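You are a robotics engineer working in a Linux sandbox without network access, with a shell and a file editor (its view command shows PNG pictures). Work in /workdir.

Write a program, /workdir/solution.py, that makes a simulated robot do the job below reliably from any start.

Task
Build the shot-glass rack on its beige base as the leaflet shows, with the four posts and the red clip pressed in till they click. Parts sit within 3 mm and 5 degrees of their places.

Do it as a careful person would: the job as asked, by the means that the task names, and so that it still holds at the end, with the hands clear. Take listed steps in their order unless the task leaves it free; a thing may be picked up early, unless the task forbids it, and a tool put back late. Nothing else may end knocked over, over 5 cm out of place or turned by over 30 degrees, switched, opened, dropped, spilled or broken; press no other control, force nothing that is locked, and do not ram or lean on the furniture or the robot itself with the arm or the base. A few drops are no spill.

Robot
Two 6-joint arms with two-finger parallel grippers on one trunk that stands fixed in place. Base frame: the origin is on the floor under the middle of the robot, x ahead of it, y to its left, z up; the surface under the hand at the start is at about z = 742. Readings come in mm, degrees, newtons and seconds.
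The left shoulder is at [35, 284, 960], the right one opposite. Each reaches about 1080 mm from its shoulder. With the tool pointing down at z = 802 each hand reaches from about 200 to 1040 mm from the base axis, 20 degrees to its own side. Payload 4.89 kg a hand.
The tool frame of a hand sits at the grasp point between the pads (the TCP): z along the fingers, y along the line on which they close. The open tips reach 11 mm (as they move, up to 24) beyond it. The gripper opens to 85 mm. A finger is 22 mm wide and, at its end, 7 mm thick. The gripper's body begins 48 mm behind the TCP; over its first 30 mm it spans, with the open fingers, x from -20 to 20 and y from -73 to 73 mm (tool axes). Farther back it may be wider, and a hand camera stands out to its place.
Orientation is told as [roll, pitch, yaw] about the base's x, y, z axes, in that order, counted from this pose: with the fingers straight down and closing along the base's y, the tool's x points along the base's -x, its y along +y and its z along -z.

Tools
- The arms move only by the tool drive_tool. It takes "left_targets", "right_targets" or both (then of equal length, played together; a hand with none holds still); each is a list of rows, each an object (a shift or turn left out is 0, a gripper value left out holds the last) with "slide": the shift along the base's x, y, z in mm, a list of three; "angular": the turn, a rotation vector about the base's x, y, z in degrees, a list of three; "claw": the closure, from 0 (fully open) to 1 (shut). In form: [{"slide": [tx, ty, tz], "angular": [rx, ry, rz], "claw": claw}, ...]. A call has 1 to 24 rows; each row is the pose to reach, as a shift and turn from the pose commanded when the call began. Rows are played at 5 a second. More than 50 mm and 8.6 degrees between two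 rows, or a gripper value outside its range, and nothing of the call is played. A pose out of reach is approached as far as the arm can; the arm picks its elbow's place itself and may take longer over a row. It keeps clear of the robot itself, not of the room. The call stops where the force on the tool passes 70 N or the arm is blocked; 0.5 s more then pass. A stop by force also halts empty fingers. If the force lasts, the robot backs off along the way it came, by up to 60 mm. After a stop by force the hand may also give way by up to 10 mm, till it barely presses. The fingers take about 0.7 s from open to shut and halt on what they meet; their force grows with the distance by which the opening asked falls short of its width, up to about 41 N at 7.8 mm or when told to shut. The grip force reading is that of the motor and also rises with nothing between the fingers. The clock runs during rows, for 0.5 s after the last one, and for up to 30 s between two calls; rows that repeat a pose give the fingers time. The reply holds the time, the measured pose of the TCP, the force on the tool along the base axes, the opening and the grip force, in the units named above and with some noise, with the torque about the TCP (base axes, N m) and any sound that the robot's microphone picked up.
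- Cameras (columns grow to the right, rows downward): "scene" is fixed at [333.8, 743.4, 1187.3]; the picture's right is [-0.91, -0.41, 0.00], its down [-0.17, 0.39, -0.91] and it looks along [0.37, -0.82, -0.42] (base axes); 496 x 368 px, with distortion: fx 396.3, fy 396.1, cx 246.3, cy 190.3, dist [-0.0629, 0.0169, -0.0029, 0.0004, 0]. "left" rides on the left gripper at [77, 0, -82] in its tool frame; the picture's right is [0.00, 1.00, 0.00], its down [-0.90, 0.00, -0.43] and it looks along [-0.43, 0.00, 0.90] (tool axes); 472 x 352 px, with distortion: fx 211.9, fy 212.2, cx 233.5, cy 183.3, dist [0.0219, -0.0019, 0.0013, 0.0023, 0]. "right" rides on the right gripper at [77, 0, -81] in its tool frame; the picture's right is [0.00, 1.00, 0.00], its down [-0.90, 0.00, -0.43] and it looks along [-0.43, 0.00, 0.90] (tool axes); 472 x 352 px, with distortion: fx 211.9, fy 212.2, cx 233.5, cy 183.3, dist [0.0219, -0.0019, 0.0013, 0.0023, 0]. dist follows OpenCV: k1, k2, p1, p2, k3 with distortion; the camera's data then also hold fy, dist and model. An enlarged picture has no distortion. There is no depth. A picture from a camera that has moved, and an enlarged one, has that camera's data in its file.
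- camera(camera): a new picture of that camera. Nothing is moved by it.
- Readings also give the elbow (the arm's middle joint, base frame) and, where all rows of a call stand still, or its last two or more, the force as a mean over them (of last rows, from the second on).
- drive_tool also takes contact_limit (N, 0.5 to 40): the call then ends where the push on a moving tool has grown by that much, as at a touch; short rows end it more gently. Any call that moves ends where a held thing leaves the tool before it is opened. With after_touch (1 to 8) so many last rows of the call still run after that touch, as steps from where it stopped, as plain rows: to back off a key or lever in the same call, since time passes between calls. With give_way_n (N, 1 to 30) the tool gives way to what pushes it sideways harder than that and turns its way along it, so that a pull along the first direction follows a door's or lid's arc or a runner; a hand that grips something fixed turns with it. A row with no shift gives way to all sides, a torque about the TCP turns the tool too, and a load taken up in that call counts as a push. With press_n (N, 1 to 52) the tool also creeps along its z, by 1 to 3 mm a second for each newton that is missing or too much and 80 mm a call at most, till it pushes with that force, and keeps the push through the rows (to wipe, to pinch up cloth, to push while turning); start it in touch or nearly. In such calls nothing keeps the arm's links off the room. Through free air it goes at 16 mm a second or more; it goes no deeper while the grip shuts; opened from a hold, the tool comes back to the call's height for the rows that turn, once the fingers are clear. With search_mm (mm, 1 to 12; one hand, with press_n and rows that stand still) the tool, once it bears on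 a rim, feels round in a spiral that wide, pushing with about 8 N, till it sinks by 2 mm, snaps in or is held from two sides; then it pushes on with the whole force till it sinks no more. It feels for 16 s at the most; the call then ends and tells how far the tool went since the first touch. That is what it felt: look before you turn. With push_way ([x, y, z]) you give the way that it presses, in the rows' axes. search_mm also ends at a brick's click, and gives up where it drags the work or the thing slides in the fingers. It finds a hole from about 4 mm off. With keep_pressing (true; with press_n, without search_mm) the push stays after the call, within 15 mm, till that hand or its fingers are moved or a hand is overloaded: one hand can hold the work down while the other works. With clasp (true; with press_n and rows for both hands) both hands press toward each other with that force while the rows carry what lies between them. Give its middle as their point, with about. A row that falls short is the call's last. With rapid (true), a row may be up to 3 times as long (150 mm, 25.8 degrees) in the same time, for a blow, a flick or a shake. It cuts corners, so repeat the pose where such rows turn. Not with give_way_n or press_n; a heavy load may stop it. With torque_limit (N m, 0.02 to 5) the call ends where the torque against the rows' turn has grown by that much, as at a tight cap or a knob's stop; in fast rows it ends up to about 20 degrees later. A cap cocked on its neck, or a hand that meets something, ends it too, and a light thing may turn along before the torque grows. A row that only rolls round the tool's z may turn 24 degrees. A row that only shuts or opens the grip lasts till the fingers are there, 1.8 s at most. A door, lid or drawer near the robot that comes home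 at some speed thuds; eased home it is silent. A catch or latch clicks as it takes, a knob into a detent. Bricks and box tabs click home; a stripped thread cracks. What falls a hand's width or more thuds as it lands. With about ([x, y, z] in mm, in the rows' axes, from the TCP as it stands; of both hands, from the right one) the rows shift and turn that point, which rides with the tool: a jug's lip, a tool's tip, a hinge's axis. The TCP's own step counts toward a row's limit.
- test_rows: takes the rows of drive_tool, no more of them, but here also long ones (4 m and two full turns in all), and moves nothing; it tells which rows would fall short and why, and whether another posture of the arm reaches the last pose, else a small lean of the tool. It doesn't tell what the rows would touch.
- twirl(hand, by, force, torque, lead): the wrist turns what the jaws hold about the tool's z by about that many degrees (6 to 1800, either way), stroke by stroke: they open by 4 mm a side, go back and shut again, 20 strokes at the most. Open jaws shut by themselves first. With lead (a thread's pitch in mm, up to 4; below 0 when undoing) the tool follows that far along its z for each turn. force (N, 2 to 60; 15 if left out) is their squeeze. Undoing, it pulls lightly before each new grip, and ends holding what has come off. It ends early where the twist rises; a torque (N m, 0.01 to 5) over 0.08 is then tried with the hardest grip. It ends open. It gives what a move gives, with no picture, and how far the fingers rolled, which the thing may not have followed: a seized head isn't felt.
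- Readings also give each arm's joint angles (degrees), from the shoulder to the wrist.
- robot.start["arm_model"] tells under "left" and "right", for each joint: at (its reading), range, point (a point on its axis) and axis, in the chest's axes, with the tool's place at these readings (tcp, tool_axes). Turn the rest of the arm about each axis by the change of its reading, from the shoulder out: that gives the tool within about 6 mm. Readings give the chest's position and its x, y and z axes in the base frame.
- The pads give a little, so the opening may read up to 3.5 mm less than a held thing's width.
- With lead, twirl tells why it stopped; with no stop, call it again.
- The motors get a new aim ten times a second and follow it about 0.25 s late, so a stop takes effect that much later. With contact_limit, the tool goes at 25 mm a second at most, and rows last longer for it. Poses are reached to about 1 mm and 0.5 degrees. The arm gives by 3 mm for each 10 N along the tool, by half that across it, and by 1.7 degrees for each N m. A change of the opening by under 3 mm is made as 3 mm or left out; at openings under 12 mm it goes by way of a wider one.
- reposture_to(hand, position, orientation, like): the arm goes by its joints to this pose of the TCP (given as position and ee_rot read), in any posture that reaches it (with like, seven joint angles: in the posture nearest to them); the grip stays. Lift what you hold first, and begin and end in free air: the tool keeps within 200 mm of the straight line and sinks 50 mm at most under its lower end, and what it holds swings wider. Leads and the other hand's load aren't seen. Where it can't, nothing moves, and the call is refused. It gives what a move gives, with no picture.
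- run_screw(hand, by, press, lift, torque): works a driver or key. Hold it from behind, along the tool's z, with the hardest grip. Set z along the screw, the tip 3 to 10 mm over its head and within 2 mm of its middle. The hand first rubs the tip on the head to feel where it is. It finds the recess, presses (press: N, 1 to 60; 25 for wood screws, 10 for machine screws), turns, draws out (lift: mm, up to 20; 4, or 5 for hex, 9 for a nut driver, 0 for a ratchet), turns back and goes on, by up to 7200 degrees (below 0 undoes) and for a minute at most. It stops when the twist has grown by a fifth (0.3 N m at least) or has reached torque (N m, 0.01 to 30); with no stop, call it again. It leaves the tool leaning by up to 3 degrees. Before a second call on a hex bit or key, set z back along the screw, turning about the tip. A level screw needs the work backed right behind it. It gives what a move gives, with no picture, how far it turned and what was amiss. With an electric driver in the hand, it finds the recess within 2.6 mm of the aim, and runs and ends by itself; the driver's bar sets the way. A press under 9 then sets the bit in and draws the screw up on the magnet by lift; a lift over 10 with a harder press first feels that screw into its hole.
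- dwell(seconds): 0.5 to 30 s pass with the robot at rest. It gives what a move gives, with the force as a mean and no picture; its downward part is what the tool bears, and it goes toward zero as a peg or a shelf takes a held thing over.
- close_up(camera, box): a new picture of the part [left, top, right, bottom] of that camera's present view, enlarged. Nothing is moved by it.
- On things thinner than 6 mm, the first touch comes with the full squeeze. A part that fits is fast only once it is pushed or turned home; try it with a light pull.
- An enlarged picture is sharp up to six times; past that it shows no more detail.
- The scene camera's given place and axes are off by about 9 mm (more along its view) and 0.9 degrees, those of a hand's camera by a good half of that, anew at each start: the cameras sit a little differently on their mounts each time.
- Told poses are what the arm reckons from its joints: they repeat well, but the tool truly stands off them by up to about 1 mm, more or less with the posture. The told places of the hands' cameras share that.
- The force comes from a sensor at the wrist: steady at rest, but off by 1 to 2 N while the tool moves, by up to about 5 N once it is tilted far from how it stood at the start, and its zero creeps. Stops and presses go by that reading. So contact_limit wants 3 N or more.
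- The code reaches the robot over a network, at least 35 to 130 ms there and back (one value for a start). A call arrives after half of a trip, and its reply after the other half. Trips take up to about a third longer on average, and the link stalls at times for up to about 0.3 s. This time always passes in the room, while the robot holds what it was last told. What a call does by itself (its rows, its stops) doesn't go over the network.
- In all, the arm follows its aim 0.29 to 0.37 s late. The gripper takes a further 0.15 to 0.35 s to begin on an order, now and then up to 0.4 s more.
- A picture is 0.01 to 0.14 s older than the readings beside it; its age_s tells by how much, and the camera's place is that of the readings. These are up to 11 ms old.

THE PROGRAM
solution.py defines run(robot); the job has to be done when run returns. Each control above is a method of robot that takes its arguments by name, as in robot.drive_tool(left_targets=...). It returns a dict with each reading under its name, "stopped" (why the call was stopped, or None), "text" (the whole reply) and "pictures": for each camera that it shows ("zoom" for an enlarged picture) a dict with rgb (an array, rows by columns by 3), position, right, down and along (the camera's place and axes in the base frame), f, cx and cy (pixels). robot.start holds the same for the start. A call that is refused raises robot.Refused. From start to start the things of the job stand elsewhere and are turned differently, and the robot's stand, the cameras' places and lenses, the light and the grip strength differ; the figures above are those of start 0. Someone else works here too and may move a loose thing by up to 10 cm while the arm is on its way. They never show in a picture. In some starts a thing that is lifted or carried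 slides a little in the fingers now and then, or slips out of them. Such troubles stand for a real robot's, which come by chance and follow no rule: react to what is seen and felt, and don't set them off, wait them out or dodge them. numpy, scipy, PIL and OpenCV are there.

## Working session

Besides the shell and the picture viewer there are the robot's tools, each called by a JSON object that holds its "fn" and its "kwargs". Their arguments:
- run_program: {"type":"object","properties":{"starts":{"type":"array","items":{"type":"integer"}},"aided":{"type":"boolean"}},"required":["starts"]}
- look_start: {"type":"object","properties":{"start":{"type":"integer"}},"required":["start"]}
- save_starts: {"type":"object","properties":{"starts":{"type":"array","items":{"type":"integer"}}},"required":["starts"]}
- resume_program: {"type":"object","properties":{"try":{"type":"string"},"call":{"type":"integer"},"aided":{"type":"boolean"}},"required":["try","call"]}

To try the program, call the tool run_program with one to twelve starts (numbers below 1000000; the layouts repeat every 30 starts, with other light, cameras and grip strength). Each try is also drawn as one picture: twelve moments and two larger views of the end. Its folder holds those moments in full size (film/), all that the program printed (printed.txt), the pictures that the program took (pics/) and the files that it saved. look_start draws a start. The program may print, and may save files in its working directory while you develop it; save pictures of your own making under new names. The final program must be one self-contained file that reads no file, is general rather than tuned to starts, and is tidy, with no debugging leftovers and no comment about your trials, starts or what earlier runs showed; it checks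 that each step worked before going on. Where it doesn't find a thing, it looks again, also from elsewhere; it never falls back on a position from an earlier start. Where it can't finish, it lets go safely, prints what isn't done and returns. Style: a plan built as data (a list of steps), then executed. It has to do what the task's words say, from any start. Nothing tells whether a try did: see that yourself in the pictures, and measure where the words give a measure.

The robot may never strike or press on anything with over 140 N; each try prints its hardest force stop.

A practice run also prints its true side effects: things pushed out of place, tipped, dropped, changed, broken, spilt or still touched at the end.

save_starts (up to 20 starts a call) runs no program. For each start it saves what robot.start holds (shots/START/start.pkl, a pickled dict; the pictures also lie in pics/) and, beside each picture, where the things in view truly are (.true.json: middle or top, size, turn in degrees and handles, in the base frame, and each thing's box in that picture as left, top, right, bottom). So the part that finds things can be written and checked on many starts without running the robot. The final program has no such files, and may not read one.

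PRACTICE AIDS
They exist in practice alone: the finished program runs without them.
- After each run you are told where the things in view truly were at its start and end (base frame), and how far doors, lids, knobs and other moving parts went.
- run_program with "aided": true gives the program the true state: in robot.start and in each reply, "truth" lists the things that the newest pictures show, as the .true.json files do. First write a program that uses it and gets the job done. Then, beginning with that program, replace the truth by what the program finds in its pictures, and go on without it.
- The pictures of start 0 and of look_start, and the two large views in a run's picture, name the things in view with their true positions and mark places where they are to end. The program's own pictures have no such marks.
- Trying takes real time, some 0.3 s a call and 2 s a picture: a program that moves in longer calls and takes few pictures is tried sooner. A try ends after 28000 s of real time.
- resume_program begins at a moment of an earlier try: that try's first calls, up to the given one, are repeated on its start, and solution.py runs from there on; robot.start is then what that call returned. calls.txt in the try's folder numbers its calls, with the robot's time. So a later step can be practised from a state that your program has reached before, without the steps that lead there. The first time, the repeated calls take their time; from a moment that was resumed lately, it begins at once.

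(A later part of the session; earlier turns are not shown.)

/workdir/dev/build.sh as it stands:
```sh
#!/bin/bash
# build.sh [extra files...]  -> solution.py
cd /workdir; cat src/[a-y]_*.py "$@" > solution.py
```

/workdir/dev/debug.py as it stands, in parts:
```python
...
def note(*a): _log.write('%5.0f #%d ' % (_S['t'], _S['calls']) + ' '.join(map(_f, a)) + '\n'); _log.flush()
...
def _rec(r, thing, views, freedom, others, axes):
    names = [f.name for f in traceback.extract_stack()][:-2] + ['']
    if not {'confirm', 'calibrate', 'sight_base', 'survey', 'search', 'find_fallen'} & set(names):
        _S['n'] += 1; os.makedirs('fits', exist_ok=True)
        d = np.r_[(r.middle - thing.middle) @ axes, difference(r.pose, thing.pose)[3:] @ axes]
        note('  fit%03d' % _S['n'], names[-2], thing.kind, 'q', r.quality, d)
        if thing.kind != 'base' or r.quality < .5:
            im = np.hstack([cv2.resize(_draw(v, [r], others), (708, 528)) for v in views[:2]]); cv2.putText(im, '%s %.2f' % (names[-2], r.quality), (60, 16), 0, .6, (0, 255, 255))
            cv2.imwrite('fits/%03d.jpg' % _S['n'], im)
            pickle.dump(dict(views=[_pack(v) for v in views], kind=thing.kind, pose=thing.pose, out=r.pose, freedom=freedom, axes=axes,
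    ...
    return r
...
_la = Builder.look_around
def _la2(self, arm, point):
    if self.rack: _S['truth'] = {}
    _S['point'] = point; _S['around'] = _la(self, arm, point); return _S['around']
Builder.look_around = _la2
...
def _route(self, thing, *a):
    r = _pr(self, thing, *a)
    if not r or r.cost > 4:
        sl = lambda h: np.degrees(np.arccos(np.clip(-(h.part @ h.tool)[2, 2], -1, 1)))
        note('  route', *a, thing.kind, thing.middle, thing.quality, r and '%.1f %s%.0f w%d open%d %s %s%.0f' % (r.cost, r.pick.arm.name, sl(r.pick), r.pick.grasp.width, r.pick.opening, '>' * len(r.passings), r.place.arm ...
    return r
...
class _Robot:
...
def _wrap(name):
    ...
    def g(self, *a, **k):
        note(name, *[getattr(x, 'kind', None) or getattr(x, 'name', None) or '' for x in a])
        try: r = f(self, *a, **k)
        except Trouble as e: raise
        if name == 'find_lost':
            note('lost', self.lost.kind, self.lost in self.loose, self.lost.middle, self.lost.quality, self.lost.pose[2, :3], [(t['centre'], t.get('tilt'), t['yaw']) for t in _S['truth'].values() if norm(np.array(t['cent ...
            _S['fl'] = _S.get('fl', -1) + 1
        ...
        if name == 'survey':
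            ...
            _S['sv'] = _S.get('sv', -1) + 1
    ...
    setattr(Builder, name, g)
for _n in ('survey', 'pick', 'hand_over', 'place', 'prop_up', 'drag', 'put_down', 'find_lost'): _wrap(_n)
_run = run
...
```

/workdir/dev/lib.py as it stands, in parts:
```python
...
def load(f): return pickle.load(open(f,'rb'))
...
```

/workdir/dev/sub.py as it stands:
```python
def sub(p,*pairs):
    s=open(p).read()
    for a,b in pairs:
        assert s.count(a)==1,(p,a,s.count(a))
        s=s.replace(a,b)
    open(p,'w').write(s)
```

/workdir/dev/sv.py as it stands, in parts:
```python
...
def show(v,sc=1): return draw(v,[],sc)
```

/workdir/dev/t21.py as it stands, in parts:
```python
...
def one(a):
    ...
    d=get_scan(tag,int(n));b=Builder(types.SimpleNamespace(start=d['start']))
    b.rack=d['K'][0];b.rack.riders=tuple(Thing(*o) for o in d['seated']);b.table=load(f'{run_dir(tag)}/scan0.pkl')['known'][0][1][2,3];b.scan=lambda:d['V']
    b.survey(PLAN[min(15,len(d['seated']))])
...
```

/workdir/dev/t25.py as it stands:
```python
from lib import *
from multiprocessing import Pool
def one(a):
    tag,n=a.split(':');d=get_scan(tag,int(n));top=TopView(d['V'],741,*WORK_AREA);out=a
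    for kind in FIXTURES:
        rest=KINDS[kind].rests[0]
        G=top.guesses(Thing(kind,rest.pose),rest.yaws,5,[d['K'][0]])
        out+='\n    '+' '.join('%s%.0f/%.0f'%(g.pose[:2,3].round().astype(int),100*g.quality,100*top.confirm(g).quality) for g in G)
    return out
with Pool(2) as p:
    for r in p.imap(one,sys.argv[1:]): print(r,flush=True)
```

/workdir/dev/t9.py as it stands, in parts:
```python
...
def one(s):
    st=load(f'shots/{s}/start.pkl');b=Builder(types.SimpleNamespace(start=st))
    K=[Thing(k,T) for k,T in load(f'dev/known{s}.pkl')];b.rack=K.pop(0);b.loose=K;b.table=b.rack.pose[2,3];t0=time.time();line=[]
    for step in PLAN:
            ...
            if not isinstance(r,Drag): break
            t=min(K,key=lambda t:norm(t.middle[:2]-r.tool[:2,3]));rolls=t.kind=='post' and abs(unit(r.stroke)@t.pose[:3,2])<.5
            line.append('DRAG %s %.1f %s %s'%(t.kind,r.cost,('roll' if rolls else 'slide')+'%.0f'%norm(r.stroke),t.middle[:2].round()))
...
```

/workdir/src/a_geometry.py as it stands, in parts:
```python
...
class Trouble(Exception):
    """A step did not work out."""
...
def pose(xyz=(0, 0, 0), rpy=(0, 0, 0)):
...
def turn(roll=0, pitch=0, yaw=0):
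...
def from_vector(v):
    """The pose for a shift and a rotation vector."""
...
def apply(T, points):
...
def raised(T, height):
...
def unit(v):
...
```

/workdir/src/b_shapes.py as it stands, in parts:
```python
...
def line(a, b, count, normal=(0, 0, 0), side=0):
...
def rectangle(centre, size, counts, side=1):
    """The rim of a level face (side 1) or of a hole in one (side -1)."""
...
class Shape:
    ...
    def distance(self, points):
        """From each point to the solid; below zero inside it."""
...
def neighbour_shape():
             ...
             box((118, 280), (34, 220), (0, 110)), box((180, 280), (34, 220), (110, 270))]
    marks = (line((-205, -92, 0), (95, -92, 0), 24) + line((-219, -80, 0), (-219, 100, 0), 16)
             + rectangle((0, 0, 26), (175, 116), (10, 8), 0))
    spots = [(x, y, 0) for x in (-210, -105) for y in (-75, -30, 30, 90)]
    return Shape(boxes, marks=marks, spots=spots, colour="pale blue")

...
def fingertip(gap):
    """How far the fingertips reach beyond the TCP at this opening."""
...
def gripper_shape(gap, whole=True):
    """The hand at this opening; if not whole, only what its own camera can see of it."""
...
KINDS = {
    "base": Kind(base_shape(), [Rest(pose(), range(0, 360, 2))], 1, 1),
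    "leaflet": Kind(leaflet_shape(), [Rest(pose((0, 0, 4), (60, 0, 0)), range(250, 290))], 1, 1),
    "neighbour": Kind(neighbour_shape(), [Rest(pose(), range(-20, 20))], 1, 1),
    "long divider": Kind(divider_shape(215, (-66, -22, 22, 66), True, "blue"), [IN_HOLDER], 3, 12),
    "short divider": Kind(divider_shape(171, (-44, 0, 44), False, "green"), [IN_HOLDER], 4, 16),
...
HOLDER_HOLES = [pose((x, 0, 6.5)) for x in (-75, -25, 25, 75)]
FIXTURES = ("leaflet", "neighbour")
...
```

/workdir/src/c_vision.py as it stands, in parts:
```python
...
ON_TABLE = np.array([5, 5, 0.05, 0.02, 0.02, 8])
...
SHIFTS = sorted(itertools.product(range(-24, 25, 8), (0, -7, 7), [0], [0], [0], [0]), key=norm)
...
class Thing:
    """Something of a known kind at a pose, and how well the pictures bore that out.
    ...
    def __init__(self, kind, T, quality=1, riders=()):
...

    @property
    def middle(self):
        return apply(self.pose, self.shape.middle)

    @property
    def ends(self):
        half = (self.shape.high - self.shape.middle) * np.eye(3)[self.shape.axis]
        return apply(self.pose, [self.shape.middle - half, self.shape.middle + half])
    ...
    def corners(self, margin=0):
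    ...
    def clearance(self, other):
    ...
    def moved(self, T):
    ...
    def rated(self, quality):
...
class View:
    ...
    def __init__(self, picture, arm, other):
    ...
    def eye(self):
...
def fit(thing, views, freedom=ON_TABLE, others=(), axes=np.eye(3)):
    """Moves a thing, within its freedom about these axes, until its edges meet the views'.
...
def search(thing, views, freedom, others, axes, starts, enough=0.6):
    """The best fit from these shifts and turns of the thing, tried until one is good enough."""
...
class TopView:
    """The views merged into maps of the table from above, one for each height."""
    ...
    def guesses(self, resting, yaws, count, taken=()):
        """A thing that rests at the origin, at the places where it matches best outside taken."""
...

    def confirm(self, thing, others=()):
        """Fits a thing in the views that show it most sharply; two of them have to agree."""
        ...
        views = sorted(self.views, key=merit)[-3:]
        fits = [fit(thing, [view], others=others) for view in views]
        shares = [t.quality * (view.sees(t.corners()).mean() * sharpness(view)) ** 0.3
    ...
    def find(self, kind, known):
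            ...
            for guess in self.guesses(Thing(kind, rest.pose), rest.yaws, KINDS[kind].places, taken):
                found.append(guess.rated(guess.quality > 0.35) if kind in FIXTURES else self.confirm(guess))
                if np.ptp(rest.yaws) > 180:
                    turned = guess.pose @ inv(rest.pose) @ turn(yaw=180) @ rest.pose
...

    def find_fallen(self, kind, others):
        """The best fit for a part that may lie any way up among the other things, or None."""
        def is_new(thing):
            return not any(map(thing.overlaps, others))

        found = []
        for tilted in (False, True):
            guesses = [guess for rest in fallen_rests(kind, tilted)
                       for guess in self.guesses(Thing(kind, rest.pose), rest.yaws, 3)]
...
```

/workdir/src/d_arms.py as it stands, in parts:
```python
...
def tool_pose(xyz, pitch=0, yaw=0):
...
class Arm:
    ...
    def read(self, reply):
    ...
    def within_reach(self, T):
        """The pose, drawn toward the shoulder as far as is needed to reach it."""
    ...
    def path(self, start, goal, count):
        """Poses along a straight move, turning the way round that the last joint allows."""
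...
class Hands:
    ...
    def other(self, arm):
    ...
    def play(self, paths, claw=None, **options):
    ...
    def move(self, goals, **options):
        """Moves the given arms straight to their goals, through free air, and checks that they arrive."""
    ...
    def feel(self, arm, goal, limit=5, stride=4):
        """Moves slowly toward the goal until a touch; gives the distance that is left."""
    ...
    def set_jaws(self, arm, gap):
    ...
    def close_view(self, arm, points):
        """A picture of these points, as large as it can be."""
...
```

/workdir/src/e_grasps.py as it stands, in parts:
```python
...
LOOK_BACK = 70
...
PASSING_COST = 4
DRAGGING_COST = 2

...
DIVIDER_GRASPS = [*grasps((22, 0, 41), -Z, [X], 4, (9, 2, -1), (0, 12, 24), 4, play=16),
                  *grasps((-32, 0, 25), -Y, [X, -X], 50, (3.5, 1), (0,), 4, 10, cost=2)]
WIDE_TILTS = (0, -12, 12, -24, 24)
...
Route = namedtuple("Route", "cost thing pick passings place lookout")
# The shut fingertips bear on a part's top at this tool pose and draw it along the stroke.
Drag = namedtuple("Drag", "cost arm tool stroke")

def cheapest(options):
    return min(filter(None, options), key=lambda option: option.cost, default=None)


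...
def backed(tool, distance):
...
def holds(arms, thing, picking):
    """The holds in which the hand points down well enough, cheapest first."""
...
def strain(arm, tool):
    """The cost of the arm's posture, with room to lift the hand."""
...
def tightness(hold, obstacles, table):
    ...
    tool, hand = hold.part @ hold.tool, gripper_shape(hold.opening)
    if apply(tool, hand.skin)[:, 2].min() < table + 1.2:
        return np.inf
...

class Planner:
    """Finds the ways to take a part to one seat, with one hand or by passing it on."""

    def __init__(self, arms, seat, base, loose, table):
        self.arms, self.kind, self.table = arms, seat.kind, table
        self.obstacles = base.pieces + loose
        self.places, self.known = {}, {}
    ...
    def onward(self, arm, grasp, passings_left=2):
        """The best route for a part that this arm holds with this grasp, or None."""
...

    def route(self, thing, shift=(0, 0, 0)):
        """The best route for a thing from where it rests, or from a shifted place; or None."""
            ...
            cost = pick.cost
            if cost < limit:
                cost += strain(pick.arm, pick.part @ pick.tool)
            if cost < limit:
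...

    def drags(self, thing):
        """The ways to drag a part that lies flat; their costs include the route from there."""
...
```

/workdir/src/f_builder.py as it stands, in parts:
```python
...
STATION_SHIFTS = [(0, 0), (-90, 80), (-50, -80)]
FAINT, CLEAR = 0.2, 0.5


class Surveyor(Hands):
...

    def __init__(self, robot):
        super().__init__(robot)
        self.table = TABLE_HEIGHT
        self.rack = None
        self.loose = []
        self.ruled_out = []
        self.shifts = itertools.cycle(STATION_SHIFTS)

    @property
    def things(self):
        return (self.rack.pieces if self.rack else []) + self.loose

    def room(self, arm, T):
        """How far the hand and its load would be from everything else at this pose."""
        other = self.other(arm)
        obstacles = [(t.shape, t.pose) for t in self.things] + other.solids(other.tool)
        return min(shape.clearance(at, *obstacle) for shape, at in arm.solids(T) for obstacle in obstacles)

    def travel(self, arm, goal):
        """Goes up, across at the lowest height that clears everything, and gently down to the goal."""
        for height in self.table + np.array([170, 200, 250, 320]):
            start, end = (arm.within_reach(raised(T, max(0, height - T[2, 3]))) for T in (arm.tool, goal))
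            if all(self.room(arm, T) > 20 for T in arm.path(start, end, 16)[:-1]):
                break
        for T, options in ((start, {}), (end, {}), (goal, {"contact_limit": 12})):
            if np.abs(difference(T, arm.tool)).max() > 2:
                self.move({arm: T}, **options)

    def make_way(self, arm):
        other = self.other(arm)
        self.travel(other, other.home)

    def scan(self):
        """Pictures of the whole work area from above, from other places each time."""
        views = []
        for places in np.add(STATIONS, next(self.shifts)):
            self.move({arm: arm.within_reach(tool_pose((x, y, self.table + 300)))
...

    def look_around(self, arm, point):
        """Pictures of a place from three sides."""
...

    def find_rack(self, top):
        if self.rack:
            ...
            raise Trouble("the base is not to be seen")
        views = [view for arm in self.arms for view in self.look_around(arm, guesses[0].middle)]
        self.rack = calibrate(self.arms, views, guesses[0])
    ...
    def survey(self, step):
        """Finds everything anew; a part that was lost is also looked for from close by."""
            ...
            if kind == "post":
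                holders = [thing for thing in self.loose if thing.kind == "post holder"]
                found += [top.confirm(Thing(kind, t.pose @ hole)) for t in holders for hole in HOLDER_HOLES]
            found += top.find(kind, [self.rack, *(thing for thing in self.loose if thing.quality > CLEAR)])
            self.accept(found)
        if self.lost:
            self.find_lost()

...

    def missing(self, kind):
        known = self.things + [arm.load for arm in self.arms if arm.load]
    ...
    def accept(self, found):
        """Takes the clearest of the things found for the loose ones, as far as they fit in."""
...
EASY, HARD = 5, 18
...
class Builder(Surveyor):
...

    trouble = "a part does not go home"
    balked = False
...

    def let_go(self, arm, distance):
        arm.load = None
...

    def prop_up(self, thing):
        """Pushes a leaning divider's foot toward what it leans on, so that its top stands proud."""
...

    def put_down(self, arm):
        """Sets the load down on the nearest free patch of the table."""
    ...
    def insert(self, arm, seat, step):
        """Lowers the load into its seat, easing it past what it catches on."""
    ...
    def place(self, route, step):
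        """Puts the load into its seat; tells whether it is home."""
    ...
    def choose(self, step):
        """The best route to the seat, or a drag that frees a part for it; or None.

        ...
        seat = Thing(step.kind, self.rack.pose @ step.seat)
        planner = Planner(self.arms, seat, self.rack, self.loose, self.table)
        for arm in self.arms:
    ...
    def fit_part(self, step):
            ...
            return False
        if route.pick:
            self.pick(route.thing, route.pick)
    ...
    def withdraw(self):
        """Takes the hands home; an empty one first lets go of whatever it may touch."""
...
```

```bash
cd /workdir && python3 - <<'E'
import sys; sys.path.insert(0,'dev')
from sub import sub
sub('src/b_shapes.py',
('''    marks = (line((-205, -92, 0), (95, -92, 0), 24) + line((-219, -80, 0), (-219, 100, 0), 16)
             + rectangle((0, 0, 26), (175, 116), (10, 8), 0))
''','''    marks = rectangle((0, 0, 26), (175, 116), (12, 8), 0) + line((-219, -80, 0), (-219, 100, 0), 16)
    for y in (-94, -105):
        marks += line((-205, y, 0), (95, y, 0), 16)
'''))
sub('src/c_vision.py',
('''                found.append(guess.rated(guess.quality > 0.35) if kind in FIXTURES else self.confirm(guess))
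''','''                seen = self.confirm(guess)
                found.append(seen.rated(float(guess.quality > 0.35)) if kind in FIXTURES else seen)
'''))
sub('dev/t25.py',("'%s%.0f/%.0f'%(g.pose[:2,3].round().astype(int),100*g.quality,100*top.confirm(g).quality) for g in G)","'%s%.0f'%(g.pose[:2,3].round().astype(int),100*g.quality) for g in G[:3])+str(top.confirm(G[0]).pose[:2,3].round())"))
E
python3 dev/t25.py 013_start8:{0,1} 013_start4:0 014_start2:{0,1,2} 013_start{14,16,19}:0 014_start10:{0,1}
```

```text
013_start8:0
    [792  70]57 [452  22]44 [454 -26]41[792.  72.]
    [676 554]89 [674 602]73 [672 566]72[673. 556.]
013_start8:1
    [792  70]50 [468 -18]37 [780  72]36[792.  71.]
    [676 554]88 [672 566]72 [676 596]71[673. 555.]
013_start4:0
    [892  70]51 [894 -70]35 [880  72]34[893.  68.]
    [776 556]93 [778 602]74 [774 544]70[774. 556.]
014_start2:0
    [804 134]53 [790 130]39 [452  -2]38[803. 131.]
    [676 606]95 [676 592]81 [674 654]74[675. 605.]
014_start2:1
    [798 132]44 [ 506 -110]36 [786 128]34[803. 133.]
    [676 604]95 [674 592]75 [676 652]73[674. 606.]
014_start2:2
    [804 132]44 [792 130]35 [ 528 -242]33[804. 132.]
    [676 602]93 [674 590]72 [674 614]66[675. 604.]
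013_start14:0
    [796 110]57 [808 106]44 [782 112]40[800. 110.]
    [674 606]90 [674 652]73 [672 594]68[674. 604.]
013_start16:0
    [790 120]58 [802 118]42 [456 236]39[793. 119.]
    [676 606]95 [674 594]82 [674 654]74[674. 604.]
013_start19:0
    [794 -68]55 [782 -70]40 [806 -62]38[796. -67.]
    [674 404]93 [676 392]73 [676 416]69[674. 403.]
014_start10:0
    [842  24]54 [830  22]38 [850  14]38[843.  22.]
    [722 506]94 [724 494]83 [724 544]73[723. 505.]
014_start10:1
    [840  24]39 [498  10]37 [516  10]35[842.  23.]
    [726 504]95 [724 492]74 [724 516]72[724. 505.]
```

```bash
cd /workdir && grep -H -E "left the tool|slipped|thud" runs/01[0-4]*/log.txt | cut -c6-170; for r in 013_start17 013_start19 014_start2 014_start17 014_start18 013_start16 013_start4; do echo == $r; grep -B4 -E "TROUBLE the (fingers|jaws)" runs/$r/log.txt | grep -E "fit|contact|TROUBLE" | cut -c1-125 | head -12; done
```

```text
011_start6/log.txt:  181 #112     R {}  gap 0.00 F [-0.9, -1.1, 0.2] z 872.20 stopped in row 3 (right hand): the held thing left the tool; the commanded pose is now 
011_start6/log.txt:  181 #112 TROUBLE the short divider slipped out of the jaws
011_start8/log.txt:  151 #93     R {}  gap 0.00 F [-0.3, -0.5, 0.0] z 871.80 stopped in row 3 (right hand): the held thing left the tool; the commanded pose is now t
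011_start8/log.txt:  151 #93 TROUBLE the long divider slipped out of the jaws
012_start12/log.txt:  816 #409     R {}  gap 0.00 F [0.2, 0.6, 0.5] z 874.00 stopped in row 2 (right hand): the held thing left the tool; the commanded pose is now t
012_start12/log.txt:  816 #409 TROUBLE the short divider slipped out of the jaws
012_start17/log.txt:   73 #47     R {}  gap 0.00 F [-0.1, 0.0, 0.2] z 872.60 stopped in row 3 (right hand): the held thing left the tool; the commanded pose is now t
012_start17/log.txt:   73 #47 TROUBLE the long divider slipped out of the jaws
012_start19/log.txt:  469 #273     L {}  gap 0.00 F [0.3, -0.2, 0.6] z 1071.20 heard: thud | stopped in row 17 (left hand): the held thing left the tool; the command
012_start19/log.txt:  469 #273 TROUBLE stopped in row 17 (left hand): the held thing left the tool; the commanded pose is now the measured one
013_start12/log.txt:  233 #135     R {}  gap 0.00 F [-0.4, 0.4, -0.5] z 872.60 stopped in row 3 (right hand): the held thing left the tool; the commanded pose is now
013_start12/log.txt:  233 #135 TROUBLE the short divider slipped out of the jaws
013_start12/log.txt:  385 #219     R {}  gap 0.00 F [0.1, 0.3, -0.3] z 871.60 stopped in row 3 (right hand): the held thing left the tool; the commanded pose is now 
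013_start12/log.txt:  385 #219 TROUBLE the short divider slipped out of the jaws
013_start8/log.txt:  263 #157     R {}  gap 0.00 F [-0.3, 0.4, -0.8] z 871.60 stopped in row 3 (right hand): the held thing left the tool; the commanded pose is now 
013_start8/log.txt:  263 #157 TROUBLE the short divider slipped out of the jaws
014_start11/log.txt:  127 #72     R {}  gap 0.00 F [-0.1, 1.0, 0.2] z 871.40 stopped in row 3 (right hand): the held thing left the tool; the commanded pose is now t
014_start11/log.txt:  127 #72 TROUBLE the long divider slipped out of the jaws
014_start11/log.txt:  348 #203     R {}  gap 0.00 F [-0.3, -0.2, 0.2] z 871.50 stopped in row 3 (right hand): the held thing left the tool; the commanded pose is now
014_start11/log.txt:  348 #203 TROUBLE the short divider slipped out of the jaws
014_start11/log.txt:  470 #273     R {}  gap 0.00 F [-0.9, -0.2, 0.5] z 880.40 stopped in row 5 (right hand): the held thing left the tool; the commanded pose is now
014_start11/log.txt:  470 #273 TROUBLE the short divider slipped out of the jaws
== 013_start17
  411 #239   fit061 pick post q 0.75 [ 0.4  0.5  0.  -0.   0.   0.4]
  416 #241     R {'contact_limit': 5}  gap 32.10 F [-0.5, 0.5, -0.1] z 765.20 
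  417 #242 TROUBLE the jaws did not close on the post
  714 #392   fit086 pick post q 0.77 [ 0.1  0.1  0.  -0.  -0.   0. ]
  719 #394     R {'contact_limit': 5}  gap 31.20 F [-0.1, 0.6, 0.9] z 778.80 stopped in row 12 (right hand): touch
  719 #394 TROUBLE the fingers met something on their way to the post
  802 #432   fit087 pick post q 0.74 [-0.5  0.3  0.   0.  -0.   0. ]
  806 #434     R {'contact_limit': 5}  gap 31.60 F [-0.2, 0.3, 0.5] z 778.50 stopped in row 11 (right hand): touch
  806 #434 TROUBLE the fingers met something on their way to the post
  887 #472   fit088 pick post q 0.74 [-0.8  0.5  0.   0.  -0.  -0.1]
  891 #474     R {'contact_limit': 5}  gap 32.10 F [0.3, 0.8, 0.5] z 778.30 stopped in row 11 (right hand): touch
  891 #474 TROUBLE the fingers met something on their way to the post
== 013_start19
  585 #347   fit082 pick post q 0.79 [ 0.1 -0.6  0.   0.   0.  -0.2]
  589 #349     R {'contact_limit': 5}  gap 31.40 F [-0.2, -0.8, 0.6] z 778.00 stopped in row 12 (right hand): touch
  589 #349 TROUBLE the fingers met something on their way to the post
  666 #387   fit083 pick post q 0.67 [-0.3 -1.   0.   0.   0.  -0.1]
  670 #389     R {'contact_limit': 5}  gap 31.70 F [0.1, -0.9, 0.0] z 779.90 stopped in row 11 (right hand): touch
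  670 #389 TROUBLE the fingers met something on their way to the post
  744 #427   fit084 pick post q 0.71 [ 0.  -1.1  0.   0.   0.   0. ]
  748 #429     R {'contact_limit': 5}  gap 32.30 F [-0.4, -0.8, -0.6] z 779.10 stopped in row 11 (right hand): touch
  748 #429 TROUBLE the fingers met something on their way to the post
  823 #467   fit085 pick post q 0.71 [ 0.5 -0.4  0.   0.   0.  -0.1]
  827 #469     R {'contact_limit': 5}  gap 32.30 F [0.0, -0.4, -0.9] z 776.10 stopped in row 12 (right hand): touch
  827 #469 TROUBLE the fingers met something on their way to the post
== 014_start2
  643 #353   fit077 pick post q 0.42 [-1.   1.3  0.   0.   0.  -6.4]
  647 #355     L {'contact_limit': 5}  gap 32.00 F [0.6, -1.1, 2.6] z 781.70 stopped in row 10 (left hand): touch
  647 #355 TROUBLE the fingers met something on their way to the post
  805 #431   fit078 pick post q 0.40 [24.5 -6.  -0.  -0.   0.  -0. ]
  811 #433     L {'contact_limit': 5}  gap 31.60 F [-0.8, -0.6, 0.3] z 802.40 
  812 #434 TROUBLE the jaws did not close on the post
== 014_start17
  629 #336   fit066 pick post q 0.75 [-0.1  0.3  0.   0.   0.  -0.1]
  634 #338     R {'contact_limit': 5}  gap 32.10 F [-0.2, 0.2, 0.2] z 767.10 
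  635 #339 TROUBLE the jaws did not close on the post
== 014_start18
  705 #388   fit085 pick post q 0.84 [-0.6  0.5  0.   0.   0.  -0. ]
  709 #390     R {'contact_limit': 5}  gap 32.00 F [0.1, -0.3, 0.5] z 766.40 
  711 #391 TROUBLE the jaws did not close on the post
== 013_start16
  556 #330   fit083 pick post q 0.70 [ 0.6 -0.8  0.   0.   0.   0. ]
  560 #332     R {'contact_limit': 5}  gap 31.90 F [0.4, 0.3, 0.6] z 766.10 
  562 #333 TROUBLE the jaws did not close on the post
== 013_start4
  720 #420   fit096 pick long rail q 0.82 [ 0.3  0.5 -0.   0.  -0.   0. ]
  722 #422     L {'contact_limit': 5}  gap 34.10 F [0.6, 0.1, 0.7] z 803.50 stopped in row 5 (left hand): touch
  722 #422 TROUBLE the fingers met something on their way to the long rail
  795 #460   fit097 pick long rail q 0.83 [-1.3  0.8 -0.   0.  -0.   0. ]
  798 #462     L {'contact_limit': 5}  gap 32.80 F [-0.1, 0.0, 0.7] z 802.40 stopped in row 5 (left hand): touch
  798 #462 TROUBLE the fingers met something on their way to the long rail
  928 #530   fit098 pick long rail q 0.81 [ 0.3  0.8 -0.  -0.  -0.  -0. ]
  931 #532     L {'contact_limit': 5}  gap 32.80 F [1.0, -1.0, 0.1] z 801.60 stopped in row 6 (left hand): touch
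  931 #532 TROUBLE the fingers met something on their way to the long rail
 1001 #570   fit099 pick long rail q 0.83 [-1.3  0.5 -0.   0.  -0.   0.1]
 1004 #572     L {'contact_limit': 5}  gap 32.80 F [0.3, -0.4, -0.6] z 799.10 stopped in row 7 (left hand): touch
 1004 #572 TROUBLE the fingers met something on their way to the long rail
```

```bash
cd /workdir && python3 - <<'E'
import sys; sys.path.insert(0,'dev')
from sub import sub
s=open('src/f_builder.py').read()
def between(a,b,new):
    global s
    i=s.index(a);j=s.index(b,i);s=s[:i]+new+s[j:]
between('    def look_around','    def find_rack','''    def look_around(self, arm, point, span):
        """Pictures from three sides of what lies within span of a point."""
        views = []
        self.make_way(arm)
        for yaw, pitch in ((-90, 18), (0, -25), (70, 10)):
            aimed = tool_pose(point, pitch, yaw * arm.side)
            tools = [arm.within_reach(aimed @ pose((-17, 0, -distance))) for distance in (200, 240, 290)]
            self.travel(arm, max(tools, key=lambda tool: self.room(arm, tool)))
            views.append(self.close_view(arm, point + span * np.vstack([X, Y, -X, -Y])))
        self.travel(arm, arm.home)
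        return views

''')
s=s.replace('self.look_around(arm, guesses[0].middle)]','self.look_around(arm, guesses[0].middle, 400)]')
between('''        if self.lost:
            self.find_lost()''','    def missing','''        self.loose = [thing if thing.kind in FIXTURES else top.confirm(thing, self.besides(thing))
                      for thing in self.loose]
        if self.lost:
            self.find_lost()
        self.settle_doubts(step.kind)
        if not self.parts(step.kind) and self.missing(step.kind):
            self.lost = top.find_fallen(step.kind, self.things, tilts=[False])
            if self.lost:
                self.find_lost()

    def examine(self, place):
        """Looks closely around a part's place; the known parts of its kind there are confirmed or dropped."""
        point = np.r_[place.middle[:2], self.table + 30]
        arm = min(self.arms, key=lambda arm: norm(arm.shoulder - point))
        views = self.look_around(arm, point, 100 + place.shape.radius)
        for thing in self.parts(place.kind):
            if norm((thing.middle - point)[:2]) < 100:
                self.loose.remove(thing)
                seen = fit(thing, views, others=self.things)
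                (self.loose if seen.quality > PLAIN else self.ruled_out).append(seen.rated(1))
        return TopView(views, self.table, point[:2] - 100, point[:2] + 100)

    def settle_doubts(self, kind):
        while doubtful := [thing for thing in self.parts(kind) if thing.quality < CLEAR]:
            self.examine(doubtful[0])

    def find_lost(self):
        """Searches the place where a part was lost for one that lies in an unusual way."""
        kind, top = self.lost.kind, self.examine(self.lost)
        if self.missing(kind) or any(thing.quality < CLEAR for thing in self.parts(kind)):
            fallen = top.find_fallen(kind, self.things)
            if fallen and fallen.quality > PLAIN:
                self.lost = fallen.rated(1)
                self.accept([*self.loose, self.lost])

    def parts(self, kind):
        return [thing for thing in self.loose if thing.kind == kind]

    def besides(self, thing):
        return [other for other in self.things if other is not thing]

''')
s=s.replace('FAINT, CLEAR = 0.2, 0.5\n','''# The qualities that a fit needs: to be noted, to be believed from close by and from afar.
FAINT, PLAIN, CLEAR = 0.2, 0.45, 0.5
''')
s=s.replace('''                holders = [thing for thing in self.loose if thing.kind == "post holder"]
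                found += [top.confirm(Thing(kind, t.pose @ hole)) for t in holders for hole in HOLDER_HOLES]
''','''                found += [top.confirm(Thing(kind, holder.pose @ hole))
                          for holder in self.parts("post holder") for hole in HOLDER_HOLES]
''')
between('''    trouble = "a part does not go home"''','    def let_go','''    def __init__(self, robot):
        super().__init__(robot)
        self.trouble = "a part does not go home"
        self.failed_grips = []

    def pick(self, thing, hold):
        arm, tool = hold.arm, hold.part @ hold.tool
        self.make_way(arm)
        self.failed_grips.append(tool)
        self.set_jaws(arm, hold.opening)
        self.travel(arm, backed(tool, LOOK_BACK))
        self.loose.remove(thing)
        self.lost = thing
        view = self.close_view(arm, thing.corners(30 if thing.shape.radius > 50 else 15))
        heading = turn(yaw=np.degrees(np.arctan2(arm.tool[1, 0], arm.tool[0, 0])))[:3, :3]
        part = search(Thing(thing.kind, hold.part), [view], ON_TABLE, self.things, heading, SHIFTS, CLEAR)
        if part.quality < (0.3 if thing.kind.endswith("divider") else 0.43):
            raise Trouble(f"the {thing.kind} is not where it was")
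        self.take(arm, part, hold.grasp, hold.tool)
        self.failed_grips.pop()
        self.lost = None
        self.move({arm: raised(arm.tool, LOOK_BACK)})

    def take(self, arm, part, grasp, approach):
        """Goes in along the fingers and grips."""
        goal = part.pose @ approach
        self.move({arm: backed(goal, 45)})
        if self.feel(arm, goal) > 3:
            raise Trouble(f"the fingers met something on their way to the {part.kind}")
        miss = apply(inv(arm.tool), goal[:3, 3]) * (1, 0, 1)
        self.set_jaws(arm, 0)
        if not max(1, grasp.width - 4) < arm.gap < grasp.width + 2:
            raise Trouble(f"the jaws did not close on the {part.kind}")
        arm.load, arm.grasp = Thing(part.kind, pose(miss) @ inv(grasp.pose)), grasp

''')
between('    def prop_up','    def put_down','''    def nudge(self, nudge):
        """Rolls or pushes a part with the shut fingertips."""
        arm = nudge.arm
        self.make_way(arm)
        self.set_jaws(arm, 0)
        self.travel(arm, raised(nudge.tool, 25))
        self.lost = nudge.thing
        if nudge.rolls:
            if self.feel(arm, raised(nudge.tool, -5), 3, stride=2) > 1.5:
                goal = pose(nudge.stroke) @ arm.tool
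                self.play({arm: arm.path(arm.tool, goal, 18) + [goal] * 2}, press_n=4, push_way=[0, 0, -1])
        elif self.feel(arm, nudge.tool) < 3:
            self.feel(arm, pose(nudge.stroke) @ arm.tool, 8, stride=3)
            self.move({arm: pose(-3 * unit(nudge.stroke)) @ arm.tool})
        self.move({arm: raised(arm.tool, LOOK_BACK)})

''')
between('''        planner = Planner(self.arms, seat''','        if route.pick:','''        planner = Planner(self.arms, seat, self.rack, self.loose, self.table, self.failed_grips)
        for arm in self.arms:
            if arm.load:
                return planner.onward(arm, arm.grasp)
        parts = self.parts(step.kind)
        astray = [thing for thing in parts if thing is self.lost or thing.clearance(seat) < 2]
        near = [t for t in parts if self.rack.shape.distance(apply(inv(self.rack.pose), [t.middle]))[0] < 80]
        routes = {thing: planner.route(thing) for thing in astray or parts}
        near.sort(key=lambda thing: -routes[thing].cost if routes.get(thing) else -np.inf)
        for group in [astray] if astray else [*([thing] for thing in near), parts]:
            best = cheapest(routes[thing] for thing in group)
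            if not best or best.cost > EASY + PASSING_COST * len(best.passings):
                best = cheapest([best, *(nudge for thing in group for nudge in planner.nudges(thing))])
            if best and best.cost < HARD:
                break
        return best

    def fit_part(self, step):
        self.settle_doubts(step.kind)
        route = self.choose(step)
        if not route:
            raise Trouble(f"no {step.kind} is found that the hands can take to its seat")
        if isinstance(route, Nudge):
            self.nudge(route)
            self.withdraw()
            self.survey(step)
            return False
''')
s=s.replace('or a drag that frees','or a nudge that frees')
open('src/f_builder.py','w').write(s)

s=open('src/e_grasps.py').read()
s=s.replace('DRAGGING_COST = 2','NUDGING_COST = 2')
s=s.replace("50, (3.5, 1), (0,), 4, 10, cost=2)]","50, (6, 3.5, 2.5), (0,), 4, cost=1)]")
between('# The shut fingertips bear','\n\ndef cheapest','''# The shut fingertips start at this tool pose, on top of a part to roll it or else behind it.
Nudge = namedtuple("Nudge", "cost thing arm tool stroke rolls")
''')
s=s.replace('table + 1.2:','table + 0.8:')
s=s.replace('''    def __init__(self, arms, seat, base, loose, table):
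        self.arms, self.kind, self.table = arms, seat.kind, table
''','''    def __init__(self, arms, seat, base, loose, table, failed_grips):
        self.arms, self.kind, self.table, self.failed_grips = arms, seat.kind, table, failed_grips
''')
between('    def route(self, thing','''            if cost < limit:
                cost += tightness''','''    def distrust(self, tool):
        """The cost of gripping where that has failed, and the more so in the same way."""
        return sum(2.5 + 2.5 * (np.abs((tool * failed)[:3, 1:3].sum(0)).min() > 0.99)
                   for failed in self.failed_grips if norm((tool - failed)[:3, 3]) < 10)

    def route(self, thing, motion=np.eye(4)):
        """The best route for a thing from where it rests, or from where a motion leaves it; or None."""
        obstacles = [t for t in self.obstacles if t is not thing]
        least = min((place.cost for place in self.places.values()), default=np.inf)
        best = Route(60, thing, None, [], None, None)
        for pick in holds(self.arms, thing.moved(motion), picking=True):
            limit = best.cost - least - PASSING_COST * ((pick.arm, pick.grasp) not in self.places)
            cost, tool = pick.cost, pick.part @ pick.tool
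            if cost < limit:
                cost += strain(pick.arm, tool) + self.distrust(tool)
''')
s=s[:s.index('    def drags(self')]+'''    def nudges(self, thing):
        """The ways to move a part to where it is easier to grip; their costs include the route from there."""
        obstacles = [t for t in self.obstacles if t is not thing]
        for start, stroke, motion, rolls in (propping if thing.leans else shifting)(thing, self.table):
            heading = np.degrees(np.arctan2(stroke[1], stroke[0]))
            gaps = [min(map(thing.moved(np.eye(4) + t * (motion - np.eye(4))).clearance, obstacles))
                    for t in np.linspace(0, 1, 5)]
            options = []
            for arm, twist in itertools.product(self.arms, range(0, 360, 180 if rolls else 90)):
                tool = backed(tool_pose(start, 0, heading + twist), fingertip(0))
                tools = [pose(t * stroke) @ tool for t in (0, 0.5, 1)]
                room = min(gripper_shape(0).clearance(T, t.shape, t.pose) for T in tools for t in obstacles)
                cost = max(strain(arm, T) for T in tools) + 4 / max(room - 1, 1e-3) - gaps[-1] / 30
                options.append(Nudge(NUDGING_COST + cost + (not rolls), thing, arm, tool, stroke, rolls))
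            nudge = cheapest(options)
            clear = thing.leans or min(gaps) > min(gaps[0], 2) - 0.7
            route = nudge.cost < 10 and clear and self.route(thing, motion)
            if route:
                yield nudge._replace(cost=nudge.cost + route.cost)
'''
s=s.replace('''class Planner:''','''def shifting(thing, table):
    """The ways to shift a part that lies flat: the fingertips' start and stroke, its motion, if it rolls."""
    skin = apply(thing.pose, thing.shape.skin)
    axis = thing.pose[:3, thing.shape.axis]
    if abs(axis[2]) > 0.2:
        return
    for angle, share in itertools.product((0, 90, 180, 270), (0.35, 0.6, 1)):
        way = apply(turn(yaw=angle), unit(axis * (1, 1, 0)))
        if thing.kind == "post" and angle % 180:
            shift = 14 * share * way
            yield thing.middle + 10 * Z - shift / 2, 2 * shift, pose(shift), True
        else:
            behind = thing.middle + way * (((skin - thing.middle) @ way).min() - 14)
            start = np.r_[behind[:2], max(skin[:, 2].min(), table + 1.5)]
            yield start, (50 * share + 3) * way, pose(50 * share * way), False


def propping(divider, table):
    """The same for a leaning divider: its foot is pushed inward, so that its top stands proud."""
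    foot, top = sorted(apply(divider.pose, [(0, 0, 0), (0, 0, 50)]), key=lambda end: end[2])
    way, run = unit((top - foot) * (1, 1, 0)), norm((top - foot)[:2])
    steeper = Rotation.align_vectors([unit(16 * way + 47 * Z)], [unit(top - foot)])[0].as_rotvec(degrees=True)
    motion = pose(foot + (run - 16) * way) @ from_vector(np.r_[0, 0, 0, steeper]) @ pose(-foot)
    yield np.r_[(foot - 15.5 * way)[:2], max(foot[2] - 4, table + 1.5)], (run - 9) * way, motion, False


class Planner:''')
open('src/e_grasps.py','w').write(s)

sub('src/c_vision.py',
('''    def find_fallen(self, kind, others):
        """The best fit for a part that may lie any way up among the other things, or None."""
        def is_new(thing):
            return not any(map(thing.overlaps, others))

        found = []
        for tilted in (False, True):
''','''    def find_fallen(self, kind, others, tilts=(False, True)):
        """The best fit for a part that may lie any way up among the other things, or None."""
        def is_new(thing):
            rests = apply(thing.pose, thing.shape.skin)[:, 2].min() < self.table + 6 or any(
                thing.clearance(other) < 6 for other in others if other.kind not in FIXTURES)
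            return rests and not any(map(thing.overlaps, others))

        found = []
        for tilted in tilts:
'''))
E
sed -n '/def prop_up/,/def drag/p' backup/src_014/f_builder.py | head -5; cat dev/t13.py | head -30; cat dev/t16.py | head -30
```

```text
    def prop_up(self, thing):
        """Pushes a leaning divider's foot toward what it leans on, so that its top stands proud."""
        foot, top = sorted(apply(thing.pose, [(0, 0, 0), (0, 0, 50)]), key=lambda end: end[2])
        way, run = unit((top - foot) * (1, 1, 0)), norm((top - foot)[:2])
        tips = np.r_[(foot - 15.5 * way)[:2], max(foot[2] - 4, self.table + 1.5)]
exec(open('/workdir/dev/lib.py').read())
import collections
# re-run recorded fits
res=collections.defaultdict(list)
for r in sorted(glob.glob('/workdir/runs/%s_start*'%sys.argv[1])):
    tag=r.split('/')[-1]
    for f in sorted(glob.glob(r+'/fits/*.pkl')):
        n=int(f[-7:-4]);d=load(f)
        if d['who'] not in sys.argv[2].split(',') or not any(k in d['kind'] for k in sys.argv[3].split(',')): continue
        d=get_fit(tag,n);T=d['T']
        t=fit(T,d['V'],d['freedom'],d['O'],d['axes'])
        m=norm(t.corners()-T.corners(),axis=1).max()
        txt='%s/%d %.2f(%.1f)'%(tag[9:],n,t.quality,m)
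        if d['who']=='seated_part':
            alt=[fit(T.moved(pose(T.middle)@np.block([[d['axes'],np.zeros((3,1))],[np.zeros((1,3)),1]])@from_vector(np.array(s,float))@inv(pose(T.middle)@np.block([[d['axes'],np.zeros((3,1))],[np.zeros((1,3)),1]]))),d['V'],d['freedom'],d['O'],d['axes']) for s in SLIDES_UP[1:]]
            alt=[a.quality for a in alt if norm(a.corners()-T.corners(),axis=1).max()>4]
            txt+='~%.2f'%max(alt,default=0)
        res[d['who'],d['kind']].append((t.quality,txt))
for k,v in res.items():
    v.sort();print(k,len(v),'median %.2f'%v[len(v)//2][0],' '.join(x[1] for x in v[:int(sys.argv[4]) if len(sys.argv)>4 else 9]))
from lib import *
import json
from multiprocessing import Pool
def one(s):
    st=load(f'shots/{s}/start.pkl');arms=[Arm(n,st) for n in('left','right')]
    T=[t for f in glob.glob(f'shots/{s}/pics/*.true.json') for t in json.load(open(f))['things']]
    b=[t for t in T if 'base' in t['name']][0]
    P0=pose((*b['centre'][:2],741),(0,0,b['yaw']))@pose((0,3,0))
    B=Thing('base',P0);B.riders=[];line=[]
    for step in PLAN:
        P=Planner(arms,Thing(step.kind,B.pose@step.seat),B,[],741)
        c=[min([r.cost for (a,g),r in P.places.items() if a is arm],default=99) for arm in arms]
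        line.append('%.0f/%.0f'%tuple(c))
        B.riders.append(Thing(step.kind,step.seat))
    return f"{s} ({b['centre'][0]:.0f},{b['centre'][1]:.0f},{b['yaw']:.0f}) "+' '.join(line)
with Pool(2) as p: print('\n'.join(p.map(one,range(30))))
```

```bash
cd /workdir && python3 - <<'E'
import sys; sys.path.insert(0,'dev')
from sub import sub
sub('src/e_grasps.py',
('''            options = []
            for arm, twist in''','''            taller = [t for t in obstacles if t.corners()[:, 2].max() > start[2]]
            options = []
            for arm, twist in'''),
('for T in tools for t in obstacles)','for T in tools for t in taller)'),
('max(skin[:, 2].min(), table + 1.5)]','skin[:, 2].min() + 1.5]'),
('def shifting(thing, table):','def shifting(thing):'),
('(propping if thing.leans else shifting)(thing, self.table):','propping(thing, self.table) if thing.leans else shifting(thing):'))
sub('src/f_builder.py',
('''        while doubtful := [thing for thing in self.parts(kind) if thing.quality < CLEAR]:
            self.examine(doubtful[0])''','''        while doubtful := [thing for thing in self.parts(kind) if thing.quality < CLEAR]:
            if any(arm.load for arm in self.arms):
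                return
            self.examine(doubtful[0])'''),
('else 0.43)','else 0.4)'))
sub('dev/debug.py',
("'prop_up', 'drag', 'put_down', 'find_lost')","'nudge', 'put_down', 'find_lost', 'examine')"),
("def _la2(self, arm, point):","def _la2(self, arm, point, span):"),("_la(self, arm, point);","_la(self, arm, point, span);"),
("note('  route', *a, thing.kind,","note('  route', *[m[:3, 3] for m in a], thing.kind,"),
("        note(name, *[getattr(x, 'kind', None) or getattr(x, 'name', None) or '' for x in a])",
 "        note(name, *[getattr(x, 'kind', None) or getattr(x, 'name', None) or '' for x in a], *([a[0].cost, a[0].tool[:3, 3], a[0].stroke, a[0].rolls] if name == 'nudge' else []))"),
("if not {'confirm', 'calibrate', 'sight_base', 'survey', 'search', 'find_fallen'} & set(names):","if not {'confirm', 'calibrate', 'sight_base', 'search', 'find_fallen'} & set(names):"),
("        if name == 'find_lost':\n","        if name == 'find_lost':\n"),
)
s=open('dev/t9.py').read().replace('Drag','Nudge').replace("t=min(K,key=lambda t:norm(t.middle[:2]-r.tool[:2,3]));rolls=t.kind=='post' and abs(unit(r.stroke)@t.pose[:3,2])<.5","t=r.thing;rolls=r.rolls").replace("for k,T in load(f'dev/known{s}.pkl')]","for k,T in load(f'dev/known{s}.pkl') if k in KINDS]")
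open('dev/t9.py','w').write(s)
s=open('dev/t21.py').read().replace("b.scan=lambda:d['V']","b.scan=lambda:d['V'];b.settle_doubts=lambda k:None")
open('dev/t21.py','w').write(s)
E
python3 dev/t21.py 013_start{12,14,16,3,4,8}:0 014_start{2,10,11,13,15,17,18,19}:0 014_start18:2 014_start15:4 | cut -d'|' -f2 | nl; python3 dev/t9.py 2 10 11 12 13 14 15 16 17 18 19 3 4 8
```

```text
     1	 low short divider 0.47
     2	 
     3	 low long divider 0.45
     4	 low long divider 0.49; low short divider 0.42
     5	 low short divider 0.46
     6	 low short divider 0.48; low short divider 0.47
     7	 low short divider 0.47
     8	 low long divider 0.48; low long divider 0.47; low short divider 0.46; low short divider 0.43
     9	 
    10	 low long divider 0.39; low short divider 0.44; low short divider 0.33; low short divider 0.50
    11	 
    12	 
    13	 
    14	 
    15	 
    16	 
2 28s post 10.6:L12>R0(w20 p12 s-5 l0)
10 85s clip 8.8:R0>L0; DRAG post 19.4 slide53 [828. 146.]; post 12.5:L10>R0(w20 p12 s-5 l-10)
11 31s clip 8.7:R0>L0; post 9.9:L0>R15(w20 p12 s-5 l0); long ra 5.0:L10L0(w22 p11 s0 l10)
12 21s clip 8.9:L0>R0
13 19s clip 8.6:R0>L0
14 59s clip 9.5:R0>L0; DRAG post 17.7 roll17 [753. 284.]; post 14.5:L0>R0(w20 p12 s5 l0)
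15 33s clip 8.6:R0>L0; post 9.2:L12>R0(w20 p12 s-2 l0)
16 26s clip 9.5:R0>L0
17 43s DRAG post 11.4 roll28 [736.  71.]
18 50s clip 8.7:R0>L0; DRAG post 14.2 roll28 [780.  82.]; post 10.9:L0>R0(w11 p12 s2 l0)
19 46s DRAG post 11.1 roll28 [ 695. -120.]; long ra 5.0:L10L0(w22 p11 s0 l10)
3 56s DRAG post 8.9 roll28 [745. -86.]; DRAG post 8.8 roll28 [734. 214.]
4 24s long ra 5.1:L0L0(w22 p11 s0 l0)
8 28s clip 11.0:R10>L0(w35 p12 s0 l-10)
```

```bash
cd /workdir && python3 - <<'E'
import sys; sys.path.insert(0,'dev')
from sub import sub
sub('src/c_vision.py',
('''    @property
    def leans(self):''','''    @property
    def certainty(self):
        """The quality, allowing for how few of their edges the thin dividers show."""
        return self.quality / (0.7 if self.kind.endswith("divider") else 1)

    @property
    def leans(self):'''))
sub('src/f_builder.py',
('''        self.loose = [thing if thing.kind in FIXTURES else top.confirm(thing, self.besides(thing))
                      for thing in self.loose]
''',''),
('''    def besides(self, thing):
        return [other for other in self.things if other is not thing]

''',''),
('if thing.quality > CLEAR)','if thing.certainty > CLEAR)'),
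('seen.quality > PLAIN','seen.certainty > PLAIN'),
('''[thing for thing in self.parts(kind) if thing.quality < CLEAR]''','''[thing for thing in self.parts(kind) if thing.certainty < CLEAR]'''),
('any(thing.quality < CLEAR for','any(thing.certainty < CLEAR for'),
('''part.quality < (0.3 if thing.kind.endswith("divider") else 0.4):''','part.certainty < 0.4:'))
sub('src/c_vision.py',('def confirm(self, thing, others=()):','def confirm(self, thing):'),('fit(thing, [view], others=others) for view in views]','fit(thing, [view]) for view in views]'))
E
grep -E "route.*\[ ?82[0-9]|drag|pick post" runs/014_start10/log.txt | cut -c1-140 | tail -8; echo; grep -E "route.*post|drag|pick post" runs/013_start14/log.txt | cut -c1-140 | tail -18;  echo; grep -E "route.*\[ ?78[0-9]|drag" runs/014_start18/log.txt | cut -c1-140 | tail -18
```

```text
  861 #451   route [  1.2 -27.   -0. ] post [828.4 161.2 748.8] 0.64 27.8 left10 w8 open15 >> left0
  861 #451   route [  2.1 -45.   -0. ] post [828.4 161.2 748.8] 0.64 29.7 left10 w11 open18 > right0
  861 #451   route [-0.7 15.7  0. ] post [828.4 161.2 748.8] 0.64 14.9 left10 w11 open23 > right0
  861 #451   route [-1.2 27.   0. ] post [828.4 161.2 748.8] 0.64 14.6 left10 w11 open23 > right0
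  861 #451   route [-2.1 45.   0. ] post [828.4 161.2 748.8] 0.64 14.2 left10 w11 open23 > right0
  861 #451   route [-4.9 -0.2  0. ] post [828.4 161.2 748.8] 0.64 15.5 left10 w11 open23 > right0
  861 #451 pick post 
  894 #455   fit083 pick post q 0.61 [-1.5 -0.6  0.   0.   0.  -0.1]

  393 #231   route post [798.9 376.8 751. ] 0.82 7.2 left0 w20 open32 > right0
  393 #231   route post [753.  284.2 751. ] 0.79 21.9 left10 w11 open23 > right0
  393 #231   route post [ 716.6 -155.7  751. ] 0.72 6.3 right0 w20 open32 > left0
  393 #231 pick post 
  412 #237   fit058 pick post q 0.74 [ 0.2 -0.4 -0.   0.   0.  -0. ]
  446 #258   route post [798.9 376.8 751. ] 0.82 6.8 left0 w20 open32 > right15
  446 #258   route post [753.  284.2 751. ] 0.79 20.4 left20 w11 open23 > right15
  446 #258   route post [ 716.6 -155.7  751. ] 0.72 6.5 right0 w20 open32 > left0
  446 #258 pick post 
  463 #263   fit065 pick post q 0.74 [-0.7  0.1  0.   0.   0.   0. ]
  515 #295   route post [798.9 376.8 751. ] 0.82 6.5 left0 w20 open32 > right0
  515 #295   route post [753.  284.2 751. ] 0.79 20.2 left20 w11 open23 > right0
  515 #295 pick post 
  529 #300   fit073 pick post q 0.85 [ 0.3 -0.4 -0.  -0.   0.   0. ]
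  608 #335   route post [753.  284.2 751. ] 0.79 20.3 left20 w11 open23 > right0
  608 #335 pick post 
  623 #340   fit084 pick post q 0.79 [-0.   0.1  0.  -0.   0.   0. ]

  402 #236 drag 
  469 #268   route post [782.   95.2 750.7] 0.75 11.2 left0 w11 open23 > right0
  469 #268   route [-0.5 -4.9  0. ] post [782.   95.2 750.7] 0.75 14.8 left0 w11 open23 > right0
  469 #268   route [-0.9 -8.4  0. ] post [782.   95.2 750.7] 0.75 19.3 left20 w8 open15 >> left0
  469 #268   route [ -1.4 -13.9   0. ] post [782.   95.2 750.7] 0.75 15.0 left0 w8 open20 >> left0
  469 #268   route [15.7 -1.6  0. ] post [782.   95.2 750.7] 0.75 8.7 left0 w20 open32 > right0
  469 #268   route [26.9 -2.7  0. ] post [782.   95.2 750.7] 0.75 8.8 left0 w20 open32 > right0
```

```bash
cd /workdir && dev/build.sh dev/debug.py && python3 -c "import solution" && rm -f log.txt && rm -rf runs/01[01]_start*/pics runs/012_start*/pics
```

```text
(no output)
```

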